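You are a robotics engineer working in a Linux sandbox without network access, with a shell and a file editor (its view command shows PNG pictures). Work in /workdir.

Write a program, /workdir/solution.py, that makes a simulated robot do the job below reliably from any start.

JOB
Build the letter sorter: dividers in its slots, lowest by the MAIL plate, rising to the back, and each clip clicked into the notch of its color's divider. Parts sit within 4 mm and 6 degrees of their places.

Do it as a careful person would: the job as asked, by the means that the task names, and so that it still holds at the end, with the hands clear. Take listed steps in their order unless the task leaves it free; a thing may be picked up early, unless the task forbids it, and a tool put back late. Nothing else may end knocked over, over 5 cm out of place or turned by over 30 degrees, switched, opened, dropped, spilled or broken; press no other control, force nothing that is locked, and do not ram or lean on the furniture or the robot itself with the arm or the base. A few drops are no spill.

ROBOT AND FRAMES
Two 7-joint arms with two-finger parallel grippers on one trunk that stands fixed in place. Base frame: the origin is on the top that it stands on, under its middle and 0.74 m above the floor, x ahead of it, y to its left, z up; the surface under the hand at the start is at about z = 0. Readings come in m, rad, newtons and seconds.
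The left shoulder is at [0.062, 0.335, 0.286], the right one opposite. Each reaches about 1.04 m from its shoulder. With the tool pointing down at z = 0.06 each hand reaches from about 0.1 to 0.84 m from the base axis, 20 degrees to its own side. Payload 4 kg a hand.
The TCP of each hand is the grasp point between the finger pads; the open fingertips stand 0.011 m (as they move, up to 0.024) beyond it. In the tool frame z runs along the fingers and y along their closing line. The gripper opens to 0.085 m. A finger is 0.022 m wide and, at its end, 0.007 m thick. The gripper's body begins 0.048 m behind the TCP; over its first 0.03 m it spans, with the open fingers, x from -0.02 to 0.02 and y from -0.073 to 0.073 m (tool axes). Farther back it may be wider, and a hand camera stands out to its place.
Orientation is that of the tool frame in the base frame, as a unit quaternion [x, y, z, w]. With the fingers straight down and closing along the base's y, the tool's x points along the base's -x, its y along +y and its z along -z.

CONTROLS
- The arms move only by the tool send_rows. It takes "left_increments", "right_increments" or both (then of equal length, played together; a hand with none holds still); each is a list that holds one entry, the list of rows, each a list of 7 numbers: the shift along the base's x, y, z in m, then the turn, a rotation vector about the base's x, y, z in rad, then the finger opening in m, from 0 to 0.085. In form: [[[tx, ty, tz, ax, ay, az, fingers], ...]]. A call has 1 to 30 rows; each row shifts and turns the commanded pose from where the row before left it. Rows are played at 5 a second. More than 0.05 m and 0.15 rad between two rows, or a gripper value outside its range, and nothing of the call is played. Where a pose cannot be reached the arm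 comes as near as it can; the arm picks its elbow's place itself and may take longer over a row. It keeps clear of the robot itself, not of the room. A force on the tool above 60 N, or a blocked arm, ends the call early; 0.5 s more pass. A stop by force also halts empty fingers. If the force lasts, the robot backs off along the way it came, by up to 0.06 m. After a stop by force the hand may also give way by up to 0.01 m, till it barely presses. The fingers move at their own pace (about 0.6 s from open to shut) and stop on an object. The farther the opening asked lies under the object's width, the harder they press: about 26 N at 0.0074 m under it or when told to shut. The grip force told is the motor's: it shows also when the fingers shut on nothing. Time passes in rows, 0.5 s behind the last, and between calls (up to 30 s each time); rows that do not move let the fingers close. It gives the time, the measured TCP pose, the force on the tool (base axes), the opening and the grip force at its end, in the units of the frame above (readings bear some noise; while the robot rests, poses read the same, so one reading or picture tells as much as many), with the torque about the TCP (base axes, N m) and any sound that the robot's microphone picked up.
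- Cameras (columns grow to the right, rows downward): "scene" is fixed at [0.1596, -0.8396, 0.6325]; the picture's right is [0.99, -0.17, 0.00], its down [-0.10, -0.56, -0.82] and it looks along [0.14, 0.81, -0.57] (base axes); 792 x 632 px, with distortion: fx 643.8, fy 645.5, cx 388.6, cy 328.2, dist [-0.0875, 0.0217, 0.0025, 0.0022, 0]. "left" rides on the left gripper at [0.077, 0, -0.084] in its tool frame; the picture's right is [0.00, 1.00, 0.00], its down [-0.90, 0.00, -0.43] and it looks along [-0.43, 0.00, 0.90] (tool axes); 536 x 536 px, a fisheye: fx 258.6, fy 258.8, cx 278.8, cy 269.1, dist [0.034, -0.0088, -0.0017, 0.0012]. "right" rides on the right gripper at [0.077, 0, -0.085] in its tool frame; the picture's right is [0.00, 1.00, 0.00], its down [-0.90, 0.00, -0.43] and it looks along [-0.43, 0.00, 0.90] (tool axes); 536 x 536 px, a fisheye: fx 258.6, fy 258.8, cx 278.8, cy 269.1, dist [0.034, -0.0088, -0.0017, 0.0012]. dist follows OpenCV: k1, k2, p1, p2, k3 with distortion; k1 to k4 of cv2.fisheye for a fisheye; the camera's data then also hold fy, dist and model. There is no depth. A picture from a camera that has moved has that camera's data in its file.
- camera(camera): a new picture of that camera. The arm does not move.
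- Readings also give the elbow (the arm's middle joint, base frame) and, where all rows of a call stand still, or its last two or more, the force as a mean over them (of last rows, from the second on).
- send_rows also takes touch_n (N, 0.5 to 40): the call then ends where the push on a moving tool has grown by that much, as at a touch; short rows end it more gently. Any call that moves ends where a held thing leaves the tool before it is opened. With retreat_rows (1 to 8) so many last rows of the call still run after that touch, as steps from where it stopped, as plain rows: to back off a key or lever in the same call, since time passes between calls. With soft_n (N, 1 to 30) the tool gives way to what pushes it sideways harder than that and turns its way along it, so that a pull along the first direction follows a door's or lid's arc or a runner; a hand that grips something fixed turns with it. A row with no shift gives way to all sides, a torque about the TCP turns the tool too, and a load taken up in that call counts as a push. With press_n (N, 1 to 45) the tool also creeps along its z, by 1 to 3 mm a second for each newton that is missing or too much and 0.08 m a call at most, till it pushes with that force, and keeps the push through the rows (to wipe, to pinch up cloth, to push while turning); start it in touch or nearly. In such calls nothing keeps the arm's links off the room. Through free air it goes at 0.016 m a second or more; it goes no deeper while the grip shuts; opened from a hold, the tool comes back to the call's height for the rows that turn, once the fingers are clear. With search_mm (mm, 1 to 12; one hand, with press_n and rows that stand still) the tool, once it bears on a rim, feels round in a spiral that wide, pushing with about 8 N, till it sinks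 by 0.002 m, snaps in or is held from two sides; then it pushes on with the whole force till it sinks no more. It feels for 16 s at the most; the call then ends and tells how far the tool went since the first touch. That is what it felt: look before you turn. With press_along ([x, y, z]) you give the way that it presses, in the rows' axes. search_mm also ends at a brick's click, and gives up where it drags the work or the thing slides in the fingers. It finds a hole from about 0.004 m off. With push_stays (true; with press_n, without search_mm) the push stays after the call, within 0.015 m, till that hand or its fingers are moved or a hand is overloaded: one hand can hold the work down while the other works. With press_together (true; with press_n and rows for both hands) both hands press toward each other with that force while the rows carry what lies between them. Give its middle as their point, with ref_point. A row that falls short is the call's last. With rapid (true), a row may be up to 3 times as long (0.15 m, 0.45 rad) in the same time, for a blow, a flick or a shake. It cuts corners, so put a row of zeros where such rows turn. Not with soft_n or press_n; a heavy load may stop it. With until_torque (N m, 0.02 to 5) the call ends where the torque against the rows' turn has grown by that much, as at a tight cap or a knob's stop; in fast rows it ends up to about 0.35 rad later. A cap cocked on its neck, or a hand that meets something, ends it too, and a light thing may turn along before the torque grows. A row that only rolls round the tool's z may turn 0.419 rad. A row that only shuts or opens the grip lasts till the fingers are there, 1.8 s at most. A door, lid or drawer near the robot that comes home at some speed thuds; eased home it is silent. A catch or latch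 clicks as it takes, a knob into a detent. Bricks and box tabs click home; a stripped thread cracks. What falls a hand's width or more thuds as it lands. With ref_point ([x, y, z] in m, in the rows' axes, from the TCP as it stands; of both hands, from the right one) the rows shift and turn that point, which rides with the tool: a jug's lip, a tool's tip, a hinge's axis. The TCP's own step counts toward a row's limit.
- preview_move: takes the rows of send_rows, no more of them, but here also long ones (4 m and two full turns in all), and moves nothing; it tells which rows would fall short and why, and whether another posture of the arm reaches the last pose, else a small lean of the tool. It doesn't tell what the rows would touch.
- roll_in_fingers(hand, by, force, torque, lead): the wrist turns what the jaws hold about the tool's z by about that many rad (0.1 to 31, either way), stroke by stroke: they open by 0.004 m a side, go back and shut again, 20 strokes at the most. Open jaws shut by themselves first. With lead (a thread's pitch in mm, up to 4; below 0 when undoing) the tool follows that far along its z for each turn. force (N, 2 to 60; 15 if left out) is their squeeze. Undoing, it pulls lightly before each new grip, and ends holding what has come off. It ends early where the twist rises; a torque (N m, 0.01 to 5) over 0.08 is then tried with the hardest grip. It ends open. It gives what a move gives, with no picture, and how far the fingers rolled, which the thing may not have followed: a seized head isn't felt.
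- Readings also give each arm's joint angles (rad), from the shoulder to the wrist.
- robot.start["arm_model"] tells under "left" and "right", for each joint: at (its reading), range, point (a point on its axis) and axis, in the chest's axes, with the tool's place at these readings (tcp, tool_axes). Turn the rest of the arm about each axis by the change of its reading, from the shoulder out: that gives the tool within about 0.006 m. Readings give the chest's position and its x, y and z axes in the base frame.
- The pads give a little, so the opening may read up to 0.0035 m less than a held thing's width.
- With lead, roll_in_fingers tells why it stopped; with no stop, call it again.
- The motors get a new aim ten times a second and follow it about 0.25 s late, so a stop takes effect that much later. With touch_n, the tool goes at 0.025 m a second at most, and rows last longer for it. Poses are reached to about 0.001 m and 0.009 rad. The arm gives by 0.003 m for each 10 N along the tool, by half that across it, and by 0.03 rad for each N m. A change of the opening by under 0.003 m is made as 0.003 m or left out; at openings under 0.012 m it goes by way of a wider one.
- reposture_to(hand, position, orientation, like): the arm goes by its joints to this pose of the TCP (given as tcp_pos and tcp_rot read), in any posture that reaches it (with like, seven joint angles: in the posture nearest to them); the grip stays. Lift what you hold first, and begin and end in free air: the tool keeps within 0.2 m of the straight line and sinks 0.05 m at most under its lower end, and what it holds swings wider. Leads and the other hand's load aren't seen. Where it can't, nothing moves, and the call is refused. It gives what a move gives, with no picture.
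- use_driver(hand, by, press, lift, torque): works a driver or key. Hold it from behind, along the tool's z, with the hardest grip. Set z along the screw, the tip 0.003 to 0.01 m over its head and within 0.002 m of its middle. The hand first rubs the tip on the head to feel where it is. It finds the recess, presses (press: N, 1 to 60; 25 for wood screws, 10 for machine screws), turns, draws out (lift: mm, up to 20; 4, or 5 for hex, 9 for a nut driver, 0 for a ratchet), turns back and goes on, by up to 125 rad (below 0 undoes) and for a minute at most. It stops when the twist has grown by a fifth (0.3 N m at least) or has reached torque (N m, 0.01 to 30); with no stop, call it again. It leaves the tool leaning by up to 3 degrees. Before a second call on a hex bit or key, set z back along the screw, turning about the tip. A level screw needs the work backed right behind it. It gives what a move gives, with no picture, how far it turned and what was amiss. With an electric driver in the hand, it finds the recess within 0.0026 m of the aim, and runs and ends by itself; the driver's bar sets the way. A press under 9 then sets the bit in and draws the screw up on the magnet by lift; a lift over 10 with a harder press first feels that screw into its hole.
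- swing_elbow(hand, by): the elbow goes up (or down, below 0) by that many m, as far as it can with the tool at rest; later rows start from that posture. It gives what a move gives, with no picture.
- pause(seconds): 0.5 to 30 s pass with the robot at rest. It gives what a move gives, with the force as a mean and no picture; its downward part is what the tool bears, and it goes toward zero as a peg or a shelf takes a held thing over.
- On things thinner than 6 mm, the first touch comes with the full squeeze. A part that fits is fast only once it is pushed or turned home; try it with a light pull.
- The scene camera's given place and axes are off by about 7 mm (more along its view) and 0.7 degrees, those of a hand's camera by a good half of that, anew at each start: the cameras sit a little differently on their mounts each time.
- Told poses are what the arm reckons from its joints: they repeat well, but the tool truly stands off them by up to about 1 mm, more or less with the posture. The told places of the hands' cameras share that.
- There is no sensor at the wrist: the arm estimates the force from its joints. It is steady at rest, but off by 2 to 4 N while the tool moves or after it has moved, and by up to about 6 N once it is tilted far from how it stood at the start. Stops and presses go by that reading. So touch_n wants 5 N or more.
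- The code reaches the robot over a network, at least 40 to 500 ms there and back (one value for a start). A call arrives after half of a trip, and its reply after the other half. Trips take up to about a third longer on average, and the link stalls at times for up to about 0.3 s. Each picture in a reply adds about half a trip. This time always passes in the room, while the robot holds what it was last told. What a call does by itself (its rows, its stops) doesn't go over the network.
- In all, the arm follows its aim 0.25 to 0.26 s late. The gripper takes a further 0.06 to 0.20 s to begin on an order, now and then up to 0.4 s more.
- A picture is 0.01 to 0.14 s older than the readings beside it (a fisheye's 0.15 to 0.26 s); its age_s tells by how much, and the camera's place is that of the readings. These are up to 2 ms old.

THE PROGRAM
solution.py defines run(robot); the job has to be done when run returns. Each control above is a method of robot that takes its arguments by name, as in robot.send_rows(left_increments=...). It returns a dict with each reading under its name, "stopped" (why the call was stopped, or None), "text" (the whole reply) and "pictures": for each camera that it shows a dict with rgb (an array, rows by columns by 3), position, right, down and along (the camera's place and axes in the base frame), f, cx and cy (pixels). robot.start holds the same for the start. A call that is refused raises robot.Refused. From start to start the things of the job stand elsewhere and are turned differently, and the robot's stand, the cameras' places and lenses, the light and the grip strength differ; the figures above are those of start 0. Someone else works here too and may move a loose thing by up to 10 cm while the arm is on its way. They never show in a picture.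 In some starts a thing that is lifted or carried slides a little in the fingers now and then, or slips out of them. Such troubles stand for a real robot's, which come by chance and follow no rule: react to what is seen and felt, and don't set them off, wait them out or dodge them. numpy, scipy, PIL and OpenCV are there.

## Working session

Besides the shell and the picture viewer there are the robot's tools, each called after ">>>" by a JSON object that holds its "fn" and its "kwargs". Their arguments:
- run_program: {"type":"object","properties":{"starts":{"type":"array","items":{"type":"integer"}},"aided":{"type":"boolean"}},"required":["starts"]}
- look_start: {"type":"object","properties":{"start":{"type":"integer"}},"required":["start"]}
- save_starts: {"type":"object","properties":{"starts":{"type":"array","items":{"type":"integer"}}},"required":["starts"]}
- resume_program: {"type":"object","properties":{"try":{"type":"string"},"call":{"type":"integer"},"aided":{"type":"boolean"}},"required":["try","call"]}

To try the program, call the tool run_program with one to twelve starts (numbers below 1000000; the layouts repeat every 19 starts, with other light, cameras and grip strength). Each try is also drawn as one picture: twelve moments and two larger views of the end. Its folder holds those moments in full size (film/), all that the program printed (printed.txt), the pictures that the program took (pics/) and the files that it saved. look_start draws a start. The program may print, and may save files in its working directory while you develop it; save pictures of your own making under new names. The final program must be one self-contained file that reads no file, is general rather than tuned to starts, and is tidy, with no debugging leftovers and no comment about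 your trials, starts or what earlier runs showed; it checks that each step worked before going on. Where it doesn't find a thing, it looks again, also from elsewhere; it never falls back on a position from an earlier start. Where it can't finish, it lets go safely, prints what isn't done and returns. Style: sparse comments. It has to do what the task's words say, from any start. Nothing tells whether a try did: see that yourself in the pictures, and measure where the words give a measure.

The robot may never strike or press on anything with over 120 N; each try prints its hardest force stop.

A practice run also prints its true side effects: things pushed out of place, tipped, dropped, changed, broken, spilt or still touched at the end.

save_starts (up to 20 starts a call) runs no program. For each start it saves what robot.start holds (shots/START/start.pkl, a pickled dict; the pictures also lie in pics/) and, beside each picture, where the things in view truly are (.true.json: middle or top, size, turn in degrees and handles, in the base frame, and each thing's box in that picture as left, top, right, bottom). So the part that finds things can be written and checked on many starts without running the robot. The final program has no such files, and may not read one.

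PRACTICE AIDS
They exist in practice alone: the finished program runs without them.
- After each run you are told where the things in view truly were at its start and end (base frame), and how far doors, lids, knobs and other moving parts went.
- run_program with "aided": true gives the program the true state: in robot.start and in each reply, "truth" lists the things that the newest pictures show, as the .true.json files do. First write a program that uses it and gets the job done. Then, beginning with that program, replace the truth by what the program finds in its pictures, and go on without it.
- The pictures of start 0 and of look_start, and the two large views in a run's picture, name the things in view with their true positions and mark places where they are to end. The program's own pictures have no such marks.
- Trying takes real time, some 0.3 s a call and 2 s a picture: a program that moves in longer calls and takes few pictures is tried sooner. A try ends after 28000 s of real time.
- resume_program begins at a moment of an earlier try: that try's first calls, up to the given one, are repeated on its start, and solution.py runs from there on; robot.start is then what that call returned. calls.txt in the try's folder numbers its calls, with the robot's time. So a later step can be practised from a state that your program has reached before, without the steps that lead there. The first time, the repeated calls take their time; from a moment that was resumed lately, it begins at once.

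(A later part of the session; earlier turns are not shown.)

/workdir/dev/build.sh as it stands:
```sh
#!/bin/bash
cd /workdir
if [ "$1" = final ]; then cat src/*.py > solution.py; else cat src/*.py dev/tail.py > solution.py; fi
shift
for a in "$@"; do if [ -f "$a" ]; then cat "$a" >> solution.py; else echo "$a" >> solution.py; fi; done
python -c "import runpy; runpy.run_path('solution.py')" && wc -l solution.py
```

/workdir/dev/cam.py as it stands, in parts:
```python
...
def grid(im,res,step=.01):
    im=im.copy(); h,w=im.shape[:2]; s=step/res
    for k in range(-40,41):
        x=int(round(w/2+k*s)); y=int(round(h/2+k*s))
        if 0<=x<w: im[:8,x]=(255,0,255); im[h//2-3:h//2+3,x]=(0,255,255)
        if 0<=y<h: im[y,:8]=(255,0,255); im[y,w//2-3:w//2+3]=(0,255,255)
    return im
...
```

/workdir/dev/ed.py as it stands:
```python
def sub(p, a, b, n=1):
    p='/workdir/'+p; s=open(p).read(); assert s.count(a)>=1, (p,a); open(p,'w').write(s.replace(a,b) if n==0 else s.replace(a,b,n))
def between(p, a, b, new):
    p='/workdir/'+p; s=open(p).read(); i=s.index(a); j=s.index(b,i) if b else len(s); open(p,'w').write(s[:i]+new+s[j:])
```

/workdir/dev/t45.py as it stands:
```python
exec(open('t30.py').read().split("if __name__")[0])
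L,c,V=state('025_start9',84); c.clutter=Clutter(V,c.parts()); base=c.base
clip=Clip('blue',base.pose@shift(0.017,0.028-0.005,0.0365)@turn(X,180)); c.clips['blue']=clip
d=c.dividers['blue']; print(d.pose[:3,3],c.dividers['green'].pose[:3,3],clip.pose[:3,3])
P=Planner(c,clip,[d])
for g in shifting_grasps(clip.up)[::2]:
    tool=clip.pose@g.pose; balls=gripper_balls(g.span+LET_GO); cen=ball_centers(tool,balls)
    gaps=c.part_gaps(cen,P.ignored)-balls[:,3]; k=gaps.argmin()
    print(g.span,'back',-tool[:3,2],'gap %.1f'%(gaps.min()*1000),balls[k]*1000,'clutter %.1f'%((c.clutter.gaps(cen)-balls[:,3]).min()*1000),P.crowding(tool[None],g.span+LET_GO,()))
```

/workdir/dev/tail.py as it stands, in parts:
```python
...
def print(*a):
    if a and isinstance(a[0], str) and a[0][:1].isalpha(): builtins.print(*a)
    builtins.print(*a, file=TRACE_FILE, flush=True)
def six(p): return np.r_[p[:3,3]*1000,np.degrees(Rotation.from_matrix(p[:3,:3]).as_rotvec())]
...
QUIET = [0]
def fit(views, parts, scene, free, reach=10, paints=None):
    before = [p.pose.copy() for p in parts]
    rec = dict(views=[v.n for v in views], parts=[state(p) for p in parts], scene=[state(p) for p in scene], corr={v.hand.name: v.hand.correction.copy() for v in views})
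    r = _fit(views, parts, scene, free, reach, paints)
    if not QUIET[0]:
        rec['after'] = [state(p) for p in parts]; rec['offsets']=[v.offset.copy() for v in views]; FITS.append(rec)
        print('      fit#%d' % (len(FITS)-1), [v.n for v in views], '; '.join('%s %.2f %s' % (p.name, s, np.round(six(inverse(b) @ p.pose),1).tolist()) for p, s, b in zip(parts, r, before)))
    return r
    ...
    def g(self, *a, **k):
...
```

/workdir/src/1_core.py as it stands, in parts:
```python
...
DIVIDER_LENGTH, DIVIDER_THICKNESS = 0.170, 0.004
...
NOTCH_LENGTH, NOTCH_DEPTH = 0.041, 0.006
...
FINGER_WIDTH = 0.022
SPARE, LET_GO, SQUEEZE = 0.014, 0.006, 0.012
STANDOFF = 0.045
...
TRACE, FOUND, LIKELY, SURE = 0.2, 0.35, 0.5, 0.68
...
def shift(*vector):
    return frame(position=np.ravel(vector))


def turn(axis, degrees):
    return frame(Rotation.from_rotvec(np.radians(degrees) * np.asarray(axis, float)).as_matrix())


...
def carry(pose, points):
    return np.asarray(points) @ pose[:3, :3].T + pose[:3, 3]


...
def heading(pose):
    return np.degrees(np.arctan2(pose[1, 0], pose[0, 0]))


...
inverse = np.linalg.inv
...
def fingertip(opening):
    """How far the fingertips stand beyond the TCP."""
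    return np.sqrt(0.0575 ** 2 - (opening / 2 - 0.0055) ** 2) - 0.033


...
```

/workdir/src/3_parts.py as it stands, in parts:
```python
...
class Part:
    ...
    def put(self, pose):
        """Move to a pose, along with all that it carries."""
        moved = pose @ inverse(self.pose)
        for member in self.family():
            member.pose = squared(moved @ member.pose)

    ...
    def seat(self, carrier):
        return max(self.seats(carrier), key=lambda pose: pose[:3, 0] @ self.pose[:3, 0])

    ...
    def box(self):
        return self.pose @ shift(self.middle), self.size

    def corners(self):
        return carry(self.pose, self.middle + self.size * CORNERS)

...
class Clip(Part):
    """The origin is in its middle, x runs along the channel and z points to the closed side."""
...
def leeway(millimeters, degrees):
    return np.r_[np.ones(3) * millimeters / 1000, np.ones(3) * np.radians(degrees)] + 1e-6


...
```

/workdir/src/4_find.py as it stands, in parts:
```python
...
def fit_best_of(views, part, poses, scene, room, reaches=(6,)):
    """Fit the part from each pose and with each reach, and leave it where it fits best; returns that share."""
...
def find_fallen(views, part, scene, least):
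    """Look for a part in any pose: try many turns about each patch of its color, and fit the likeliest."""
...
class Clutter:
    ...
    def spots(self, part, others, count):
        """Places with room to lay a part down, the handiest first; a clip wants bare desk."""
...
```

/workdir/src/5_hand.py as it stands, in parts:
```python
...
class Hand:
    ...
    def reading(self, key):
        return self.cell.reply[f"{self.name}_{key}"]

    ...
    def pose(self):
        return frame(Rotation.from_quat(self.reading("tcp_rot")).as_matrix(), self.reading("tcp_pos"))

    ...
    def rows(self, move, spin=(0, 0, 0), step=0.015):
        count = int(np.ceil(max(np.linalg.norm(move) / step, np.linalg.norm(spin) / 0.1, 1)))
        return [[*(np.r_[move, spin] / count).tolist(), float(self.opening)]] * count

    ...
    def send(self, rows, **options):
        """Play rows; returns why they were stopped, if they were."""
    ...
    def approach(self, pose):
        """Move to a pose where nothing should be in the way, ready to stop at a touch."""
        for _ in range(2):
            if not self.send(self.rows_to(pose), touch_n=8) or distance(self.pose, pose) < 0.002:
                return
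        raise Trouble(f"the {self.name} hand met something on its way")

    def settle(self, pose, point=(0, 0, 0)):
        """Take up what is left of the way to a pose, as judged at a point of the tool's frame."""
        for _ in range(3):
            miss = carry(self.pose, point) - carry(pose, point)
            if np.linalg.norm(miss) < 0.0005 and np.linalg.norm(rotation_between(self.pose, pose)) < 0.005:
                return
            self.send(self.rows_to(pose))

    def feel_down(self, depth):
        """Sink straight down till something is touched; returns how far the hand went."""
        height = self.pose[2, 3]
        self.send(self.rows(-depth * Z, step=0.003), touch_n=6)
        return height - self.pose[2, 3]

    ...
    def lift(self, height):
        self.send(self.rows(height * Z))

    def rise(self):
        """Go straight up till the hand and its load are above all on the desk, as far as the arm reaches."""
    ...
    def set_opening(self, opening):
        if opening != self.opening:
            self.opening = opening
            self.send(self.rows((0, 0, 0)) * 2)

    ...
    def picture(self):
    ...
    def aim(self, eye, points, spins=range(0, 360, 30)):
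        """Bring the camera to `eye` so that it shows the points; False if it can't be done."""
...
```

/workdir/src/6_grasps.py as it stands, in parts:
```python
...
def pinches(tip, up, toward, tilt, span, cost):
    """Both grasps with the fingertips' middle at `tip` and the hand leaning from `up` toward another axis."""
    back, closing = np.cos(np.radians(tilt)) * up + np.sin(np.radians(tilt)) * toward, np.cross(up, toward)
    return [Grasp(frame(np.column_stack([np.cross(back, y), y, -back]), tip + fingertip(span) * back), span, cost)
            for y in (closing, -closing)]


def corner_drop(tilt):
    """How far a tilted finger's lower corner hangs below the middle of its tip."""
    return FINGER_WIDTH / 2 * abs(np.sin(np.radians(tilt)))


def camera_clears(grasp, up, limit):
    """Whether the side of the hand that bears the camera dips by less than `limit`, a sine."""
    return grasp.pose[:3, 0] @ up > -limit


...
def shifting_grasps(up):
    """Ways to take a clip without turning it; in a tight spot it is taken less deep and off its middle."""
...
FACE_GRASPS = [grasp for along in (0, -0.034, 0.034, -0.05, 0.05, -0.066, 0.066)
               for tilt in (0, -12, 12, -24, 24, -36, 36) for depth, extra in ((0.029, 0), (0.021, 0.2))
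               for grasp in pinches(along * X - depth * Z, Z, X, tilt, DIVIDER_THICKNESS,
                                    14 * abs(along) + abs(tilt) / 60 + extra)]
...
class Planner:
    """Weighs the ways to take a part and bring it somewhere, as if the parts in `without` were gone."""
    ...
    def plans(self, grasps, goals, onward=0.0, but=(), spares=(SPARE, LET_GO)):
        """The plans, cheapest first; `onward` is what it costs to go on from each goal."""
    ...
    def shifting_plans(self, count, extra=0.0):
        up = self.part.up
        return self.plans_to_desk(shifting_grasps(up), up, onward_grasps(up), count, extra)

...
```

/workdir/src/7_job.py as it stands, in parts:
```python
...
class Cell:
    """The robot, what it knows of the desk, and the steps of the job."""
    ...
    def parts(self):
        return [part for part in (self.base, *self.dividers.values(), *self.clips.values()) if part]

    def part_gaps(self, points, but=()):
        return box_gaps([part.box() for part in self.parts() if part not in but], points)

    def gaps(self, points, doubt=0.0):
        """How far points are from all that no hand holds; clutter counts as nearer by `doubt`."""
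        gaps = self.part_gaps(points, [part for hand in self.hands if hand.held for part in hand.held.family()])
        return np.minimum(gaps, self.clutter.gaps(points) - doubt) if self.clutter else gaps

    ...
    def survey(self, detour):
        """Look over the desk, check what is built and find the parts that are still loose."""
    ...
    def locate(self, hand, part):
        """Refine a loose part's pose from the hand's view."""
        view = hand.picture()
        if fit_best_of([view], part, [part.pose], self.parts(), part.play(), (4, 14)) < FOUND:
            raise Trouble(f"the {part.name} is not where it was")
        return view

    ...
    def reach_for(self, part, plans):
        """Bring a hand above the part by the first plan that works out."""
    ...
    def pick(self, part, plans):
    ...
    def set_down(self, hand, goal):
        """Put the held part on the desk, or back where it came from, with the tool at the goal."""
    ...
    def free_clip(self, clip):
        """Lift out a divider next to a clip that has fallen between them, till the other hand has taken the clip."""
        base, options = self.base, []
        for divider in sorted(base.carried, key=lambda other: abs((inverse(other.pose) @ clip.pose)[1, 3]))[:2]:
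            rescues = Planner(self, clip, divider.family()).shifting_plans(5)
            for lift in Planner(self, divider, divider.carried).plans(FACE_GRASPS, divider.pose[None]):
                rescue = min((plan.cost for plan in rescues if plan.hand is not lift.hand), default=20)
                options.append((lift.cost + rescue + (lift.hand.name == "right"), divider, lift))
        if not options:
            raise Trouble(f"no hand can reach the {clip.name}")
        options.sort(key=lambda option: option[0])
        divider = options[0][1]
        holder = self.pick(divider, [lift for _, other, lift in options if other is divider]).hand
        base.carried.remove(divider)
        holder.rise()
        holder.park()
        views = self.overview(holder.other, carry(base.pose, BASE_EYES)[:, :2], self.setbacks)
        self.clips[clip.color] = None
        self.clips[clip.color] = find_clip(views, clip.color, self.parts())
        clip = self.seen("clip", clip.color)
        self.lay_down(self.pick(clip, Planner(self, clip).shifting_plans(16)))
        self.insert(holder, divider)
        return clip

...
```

```bash
cd /workdir/dev; python - <<'EOF'
s=open('t45.py').read().replace("d=c.dividers['blue']","""
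for col in ('yellow','green'):
    d=c.dividers[col]; k=Clip(col,d.pose); k.put(k.seat(d)); d.carried=[k]; c.clips[col]=k
d=c.dividers['blue']""").replace("for g in shifting_grasps(clip.up)[::2]:","for g in [g for g in shifting_grasps(clip.up) if g.span>0.03 and (clip.pose@g.pose)[0,2]<0]:")
s+='''
for n in (5,16): print(len(P.shifting_plans(n)))
print(c.clutter.spots(clip,[p for p in c.parts() if p is not clip],5))
'''
exec(s)
EOF
```

```text
[0.3  0.09 0.12] [0.28 0.09 0.11] [0.28 0.07 0.04]
0.04 back [ 0. -0.  1.] gap -11.3 [ 12.    21.85 -50.36   7.5 ] clutter 68.3 [inf]
0.04 back [ 0. -0.  1.] gap -11.3 [-12.   -21.85 -50.36   7.5 ] clutter 68.3 [inf]
0.04 back [ 0.26 -0.    0.97] gap -3.5 [  8.   -26.5   18.27   3.6 ] clutter 68.1 [inf]
0.04 back [ 0.26 -0.    0.97] gap -3.5 [-8.   26.5  18.27  3.6 ] clutter 68.1 [inf]
0.04 back [ 0.5  -0.01  0.87] gap -1.6 [  8.   -26.5   18.27   3.6 ] clutter 65.9 [inf]
0.04 back [ 0.5  -0.01  0.87] gap -1.6 [-8.   26.5  18.27  3.6 ] clutter 65.9 [inf]
0.04 back [ 0.71 -0.01  0.71] gap 0.5 [  8.   -26.5   18.27   3.6 ] clutter 60.7 [inf]
0.04 back [ 0.82 -0.01  0.57] gap 2.1 [  8.   -26.5   18.27   3.6 ] clutter 56.5 [inf]
0.04 back [ 0.14 -0.    0.99] gap -3.3 [ 12.    26.27 -36.55   7.5 ] clutter 69.7 [inf]
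0.04 back [ 0.14 -0.    0.99] gap -3.3 [-12.   -26.27 -36.55   7.5 ] clutter 69.7 [inf]
0.04 back [ 0.28 -0.    0.96] gap 2.4 [ 12.    30.7  -22.73   7.5 ] clutter 69.5 [inf]
0.04 back [ 0.28 -0.    0.96] gap 2.4 [-12.   -30.7  -22.73   7.5 ] clutter 69.5 [inf]
0.04 back [ 0.44 -0.01  0.9 ] gap 3.8 [  8.   -26.5   18.27   3.6 ] clutter 69.0 [inf]
0.04 back [ 0.44 -0.01  0.9 ] gap 3.8 [-8.   26.5  18.27  3.6 ] clutter 69.0 [inf]
0
0
[array([ 0.16, -0.11]), array([ 0.16, -0.07]), array([ 0.16, -0.15]), array([0.52, 0.34]), array([0.38, 0.22])]
```

```bash
cd /workdir && python - <<'EOF'
exec(open('dev/ed.py').read())
sub('src/7_job.py','options.append((lift.cost + rescue + (lift.hand.name == "right"), divider, lift))','options.append((lift.cost + 3 * rescue + (lift.hand.name == "right"), divider, lift))')
EOF
cat > dev/ear.py <<'EOF'


# ---- experiment: ways to pinch a lying divider
import zlib
def ear_variant(up, side, tilt, skew, inward):
    across, toward = turn(Y, skew * side)[:3, [0, 2]].T
    lean, depth, floor = np.radians(tilt), DIVIDER_THICKNESS - 0.0003, 0.0005 - NOTCH_DEPTH - inward
    half = FINGER_WIDTH / 2 * np.cos(lean)
    outward = floor + (depth / np.tan(lean) - half if tilt > 0 else half - depth * np.tan(lean))
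    span = 0.0645 / np.cos(np.radians(skew)) + 0.00006 * skew
    tip = side * (NOTCH_LENGTH * X + span * across) / 2 + outward * toward
    tip += (corner_drop(tilt) + DIVIDER_THICKNESS / 2 - depth) * up
    return [g._replace(by_ear=True) for g in pinches(tip, up, toward, tilt, span, 0) if camera_clears(g, up, 0.45)]
VARIANTS = [(34, 10, 0, 1, 12), (34, 10, 0, 0, 12), (34, 0, 0, 0, 12), (34, 10, 0, 0, 3), (0, 0, 0, 0, 12), (0, 10, 0, 0, 12), (34, 5, 0, 0, 12), (34, 10, 1, 0, 12), (34, 17, 0, 0, 12), (0, 0, 0, 0, 3), (34, 0, 0, 0, 3), (45, 10, 0, 0, 12)]
def truth_of(cell, name):
    t = [t for t in cell.reply.get('truth', []) if t['name'] == name]
    return (np.round(np.array(t[0]['centre']) * 1000, 1).tolist(), round(t[0]['yaw'], 1)) if t else None
def experiment(robot):
    cell = Cell(robot); cell.survey(0)
    rng = np.random.default_rng(zlib.crc32(robot.start['pictures']['scene']['rgb'].tobytes()))
    d = cell.dividers['green']; tname = 'green striped divider'
    spots = cell.clutter.spots(d, [p for p in cell.parts() if p is not d], 6)
    print('spots', spots)
    points = np.dstack([cell.clutter.grid.xy])
    best = None
    for yaw in range(0, 360, 30):
        for x in np.arange(0.2, 0.45, 0.02):
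            for y in np.arange(-0.45, 0.45, 0.02):
                lying = shift(x, y, 0.002) @ turn(Z, yaw) @ turn(X, 90) @ shift(-d.middle)
                pts = carry(lying, [(a, 0, b) for a in np.linspace(-0.09, 0.09, 7) for b in np.linspace(-0.1, 0.03, 6)]) + (0, 0, 0.008)
                high = carry(lying, [(a, 0.06, b) for a in (-0.06, 0, 0.06) for b in (0.05, 0.1)])
                room = min(min(cell.part_gaps(pts, [d]).min(), cell.clutter.gaps(pts).min()), cell.gaps(high).min() - 0.03) - 0.02 * abs(x - 0.3)
                if (lying[0, 2] < 0.1 or x < 0.35) and pts[:, 0].min() > 0.12 and (best is None or room > best[0]): best = (room, lying)
    print('room', best[0], six(best[1]))
    lying = best[1]; foot = carry(lying, (0, 0, -d.height))
    stand = shift(*foot[:2], 0) @ turn(Z, heading(lying)) @ turn(X, 20) @ shift(0, 0, d.height)
    plan = cell.pick(d, Planner(cell, d).plans(FACE_GRASPS, stand[None]))
    hand = plan.hand
    cell.set_down(hand, stand @ inverse(hand.hold)); d.put(lying)
    def look():
        views = [hand.picture() for dx in (-0.04, 0.04) if hand.aim(d.box()[0][:3, 3] * (1, 1, 0) + (dx, 0, 0.25), d.corners())]
        poses = [shift(a, b, 0) @ d.pose for a, b in ((0, 0), (0.015, 0), (-0.015, 0), (0, 0.015), (0, -0.015))]
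        QUIET[0] += 1
        share = fit_best_of(views, d, poses, cell.parts(), leeway(8, 6), [14])
        if share < SURE: find_fallen(views, d, [p for p in cell.parts() if p is not d], 0.3)
        QUIET[0] -= 1
        print('look', round(share, 2), np.round(d.box()[0][:3, 3] * 1000, 1), round(heading(d.pose), 1), d.pose[2, :3], truth_of(cell, tname))
    look()
    first = rng.integers(len(VARIANTS)); home = d.pose.copy()
    for k in range(COUNT):
        tilt, skew, inward, retract, squeeze = variant = VARIANTS[(first + k) % len(VARIANTS)]
        up = np.copysign(1, d.pose[2, 1]) * Y
        grasps = [g for side in (-1, 1) for g in ear_variant(up, side, tilt, skew, inward / 1000)]
        try:
            plan = cell.reach_for(d, Planner(cell, d).plans(grasps, d.pose[None], spares=[LET_GO]))
            hand, grasp = plan.hand, plan.grasp
            hand.approach(d.pose @ grasp.pose @ shift(0, 0, -STANDOFF)); cell.locate(hand, d)
            pose = d.pose @ grasp.pose; before = d.pose.copy()
            advance = fingertip(grasp.span) - fingertip(hand.width)
            above = shift(0, 0, 0.007) @ pose @ shift(0, 0, advance)
            hand.approach(above); hand.settle(above)
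            f0 = hand.reading('wrist_force')[2]
            sunk = hand.feel_down(0.013)
            if retract: hand.settle(hand.pose @ shift(0, 0, -advance))
            v = hand.picture(); f1 = hand.reading('wrist_force')[2]; t0 = truth_of(cell, tname); err = np.round(d.box()[0][:3, 3] * 1000, 1)
            hand.set_opening(grasp.span - squeeze / 1000); w = hand.width; f2 = hand.reading('wrist_force')[2]; gf = hand.reading('gripper_force')
            hand.picture(); t1 = truth_of(cell, tname); w1 = w2 = w3 = 0; moved = None
            if w > grasp.span - 0.0025:
                spot = hand.pose
                hand.lift(0.05); w1 = hand.width
                if w1 > grasp.span - 0.0025:
                    hand.send(hand.rows((0, 0, 0.04)) + hand.rows((0.03, 0.03, 0)) + hand.rows((-0.03, -0.03, 0))); w2 = hand.width
                    v2 = hand.picture(); w3 = hand.width
                    d.put(hand.pose @ inverse(spot) @ before); b = d.pose.copy(); fit([v2], [d], [], {d: leeway(3, 12)}, 14); moved = np.round(six(inverse(b) @ d.pose), 1).tolist()
                    hand.approach(shift(0, 0, 0.01) @ spot); hand.feel_down(0.012)
            print('RESULT', variant, hand.name, 'side', np.sign(grasp.pose[0, 3]), 'view', v.n, 'sunk %.1f' % (sunk * 1000), 'fz', f0, f1, f2, 'grip', gf, 'span %.1f' % (grasp.span * 1000), 'w', [round(x * 1000, 1) for x in (w, w1, w2, w3)], 'moved', moved, 'est', err, t0, t1)
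            d.put(before)
            hand.set_opening(grasp.span + LET_GO + 0.002); hand.rise()
        except Trouble as trouble:
            print('trouble', variant, trouble)
            for h in cell.hands: h.rise()
        look()
        if cell.hands[0].reading('tcp_pos') is None: break
COUNT = 12
_run = experiment
EOF
dev/build.sh dev dev/ear.py
```

```text
2024 solution.py
```

```bash
cd /workdir; ls; wc -l src/*; cat dev/ear.py; cat dev/build.sh
```

```text
bak
dev
pics
runs
shots
solution.py
src
start0
tmp
  209 src/1_core.py
  121 src/2_view.py
  244 src/3_parts.py
  310 src/4_find.py
  367 src/5_hand.py
  188 src/6_grasps.py
  398 src/7_job.py
 1837 total


# ---- experiment: ways to pinch a lying divider
import zlib
def ear_variant(up, side, tilt, skew, inward):
    across, toward = turn(Y, skew * side)[:3, [0, 2]].T
    lean, depth, floor = np.radians(tilt), DIVIDER_THICKNESS - 0.0003, 0.0005 - NOTCH_DEPTH - inward
    half = FINGER_WIDTH / 2 * np.cos(lean)
    outward = floor + (depth / np.tan(lean) - half if tilt > 0 else half - depth * np.tan(lean))
    span = 0.0645 / np.cos(np.radians(skew)) + 0.00006 * skew
    tip = side * (NOTCH_LENGTH * X + span * across) / 2 + outward * toward
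    tip += (corner_drop(tilt) + DIVIDER_THICKNESS / 2 - depth) * up
    return [g._replace(by_ear=True) for g in pinches(tip, up, toward, tilt, span, 0) if camera_clears(g, up, 0.45)]
VARIANTS = [(34, 10, 0, 1, 12), (34, 10, 0, 0, 12), (34, 0, 0, 0, 12), (34, 10, 0, 0, 3), (0, 0, 0, 0, 12), (0, 10, 0, 0, 12), (34, 5, 0, 0, 12), (34, 10, 1, 0, 12), (34, 17, 0, 0, 12), (0, 0, 0, 0, 3), (34, 0, 0, 0, 3), (45, 10, 0, 0, 12)]
def truth_of(cell, name):
    t = [t for t in cell.reply.get('truth', []) if t['name'] == name]
    return (np.round(np.array(t[0]['centre']) * 1000, 1).tolist(), round(t[0]['yaw'], 1)) if t else None
def experiment(robot):
    cell = Cell(robot); cell.survey(0)
    rng = np.random.default_rng(zlib.crc32(robot.start['pictures']['scene']['rgb'].tobytes()))
    d = cell.dividers['green']; tname = 'green striped divider'
    spots = cell.clutter.spots(d, [p for p in cell.parts() if p is not d], 6)
    print('spots', spots)
    points = np.dstack([cell.clutter.grid.xy])
    best = None
    for yaw in range(0, 360, 30):
        for x in np.arange(0.2, 0.45, 0.02):
            for y in np.arange(-0.45, 0.45, 0.02):
                lying = shift(x, y, 0.002) @ turn(Z, yaw) @ turn(X, 90) @ shift(-d.middle)
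                pts = carry(lying, [(a, 0, b) for a in np.linspace(-0.09, 0.09, 7) for b in np.linspace(-0.1, 0.03, 6)]) + (0, 0, 0.008)
                high = carry(lying, [(a, 0.06, b) for a in (-0.06, 0, 0.06) for b in (0.05, 0.1)])
                room = min(min(cell.part_gaps(pts, [d]).min(), cell.clutter.gaps(pts).min()), cell.gaps(high).min() - 0.03) - 0.02 * abs(x - 0.3)
                if (lying[0, 2] < 0.1 or x < 0.35) and pts[:, 0].min() > 0.12 and (best is None or room > best[0]): best = (room, lying)
    print('room', best[0], six(best[1]))
    lying = best[1]; foot = carry(lying, (0, 0, -d.height))
    stand = shift(*foot[:2], 0) @ turn(Z, heading(lying)) @ turn(X, 20) @ shift(0, 0, d.height)
    plan = cell.pick(d, Planner(cell, d).plans(FACE_GRASPS, stand[None]))
    hand = plan.hand
    cell.set_down(hand, stand @ inverse(hand.hold)); d.put(lying)
    def look():
        views = [hand.picture() for dx in (-0.04, 0.04) if hand.aim(d.box()[0][:3, 3] * (1, 1, 0) + (dx, 0, 0.25), d.corners())]
        poses = [shift(a, b, 0) @ d.pose for a, b in ((0, 0), (0.015, 0), (-0.015, 0), (0, 0.015), (0, -0.015))]
        QUIET[0] += 1
        share = fit_best_of(views, d, poses, cell.parts(), leeway(8, 6), [14])
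        if share < SURE: find_fallen(views, d, [p for p in cell.parts() if p is not d], 0.3)
        QUIET[0] -= 1
        print('look', round(share, 2), np.round(d.box()[0][:3, 3] * 1000, 1), round(heading(d.pose), 1), d.pose[2, :3], truth_of(cell, tname))
    look()
    first = rng.integers(len(VARIANTS)); home = d.pose.copy()
    for k in range(COUNT):
        tilt, skew, inward, retract, squeeze = variant = VARIANTS[(first + k) % len(VARIANTS)]
        up = np.copysign(1, d.pose[2, 1]) * Y
        grasps = [g for side in (-1, 1) for g in ear_variant(up, side, tilt, skew, inward / 1000)]
        try:
            plan = cell.reach_for(d, Planner(cell, d).plans(grasps, d.pose[None], spares=[LET_GO]))
            hand, grasp = plan.hand, plan.grasp
            hand.approach(d.pose @ grasp.pose @ shift(0, 0, -STANDOFF)); cell.locate(hand, d)
            pose = d.pose @ grasp.pose; before = d.pose.copy()
            advance = fingertip(grasp.span) - fingertip(hand.width)
            above = shift(0, 0, 0.007) @ pose @ shift(0, 0, advance)
            hand.approach(above); hand.settle(above)
            f0 = hand.reading('wrist_force')[2]
            sunk = hand.feel_down(0.013)
            if retract: hand.settle(hand.pose @ shift(0, 0, -advance))
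            v = hand.picture(); f1 = hand.reading('wrist_force')[2]; t0 = truth_of(cell, tname); err = np.round(d.box()[0][:3, 3] * 1000, 1)
            hand.set_opening(grasp.span - squeeze / 1000); w = hand.width; f2 = hand.reading('wrist_force')[2]; gf = hand.reading('gripper_force')
            hand.picture(); t1 = truth_of(cell, tname); w1 = w2 = w3 = 0; moved = None
            if w > grasp.span - 0.0025:
                spot = hand.pose
                hand.lift(0.05); w1 = hand.width
                if w1 > grasp.span - 0.0025:
                    hand.send(hand.rows((0, 0, 0.04)) + hand.rows((0.03, 0.03, 0)) + hand.rows((-0.03, -0.03, 0))); w2 = hand.width
                    v2 = hand.picture(); w3 = hand.width
                    d.put(hand.pose @ inverse(spot) @ before); b = d.pose.copy(); fit([v2], [d], [], {d: leeway(3, 12)}, 14); moved = np.round(six(inverse(b) @ d.pose), 1).tolist()
                    hand.approach(shift(0, 0, 0.01) @ spot); hand.feel_down(0.012)
            print('RESULT', variant, hand.name, 'side', np.sign(grasp.pose[0, 3]), 'view', v.n, 'sunk %.1f' % (sunk * 1000), 'fz', f0, f1, f2, 'grip', gf, 'span %.1f' % (grasp.span * 1000), 'w', [round(x * 1000, 1) for x in (w, w1, w2, w3)], 'moved', moved, 'est', err, t0, t1)
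            d.put(before)
            hand.set_opening(grasp.span + LET_GO + 0.002); hand.rise()
        except Trouble as trouble:
            print('trouble', variant, trouble)
            for h in cell.hands: h.rise()
        look()
        if cell.hands[0].reading('tcp_pos') is None: break
COUNT = 12
_run = experiment
#!/bin/bash
cd /workdir
if [ "$1" = final ]; then cat src/*.py > solution.py; else cat src/*.py dev/tail.py > solution.py; fi
shift
for a in "$@"; do if [ -f "$a" ]; then cat "$a" >> solution.py; else echo "$a" >> solution.py; fi; done
python -c "import runpy; runpy.run_path('solution.py')" && wc -l solution.py
```

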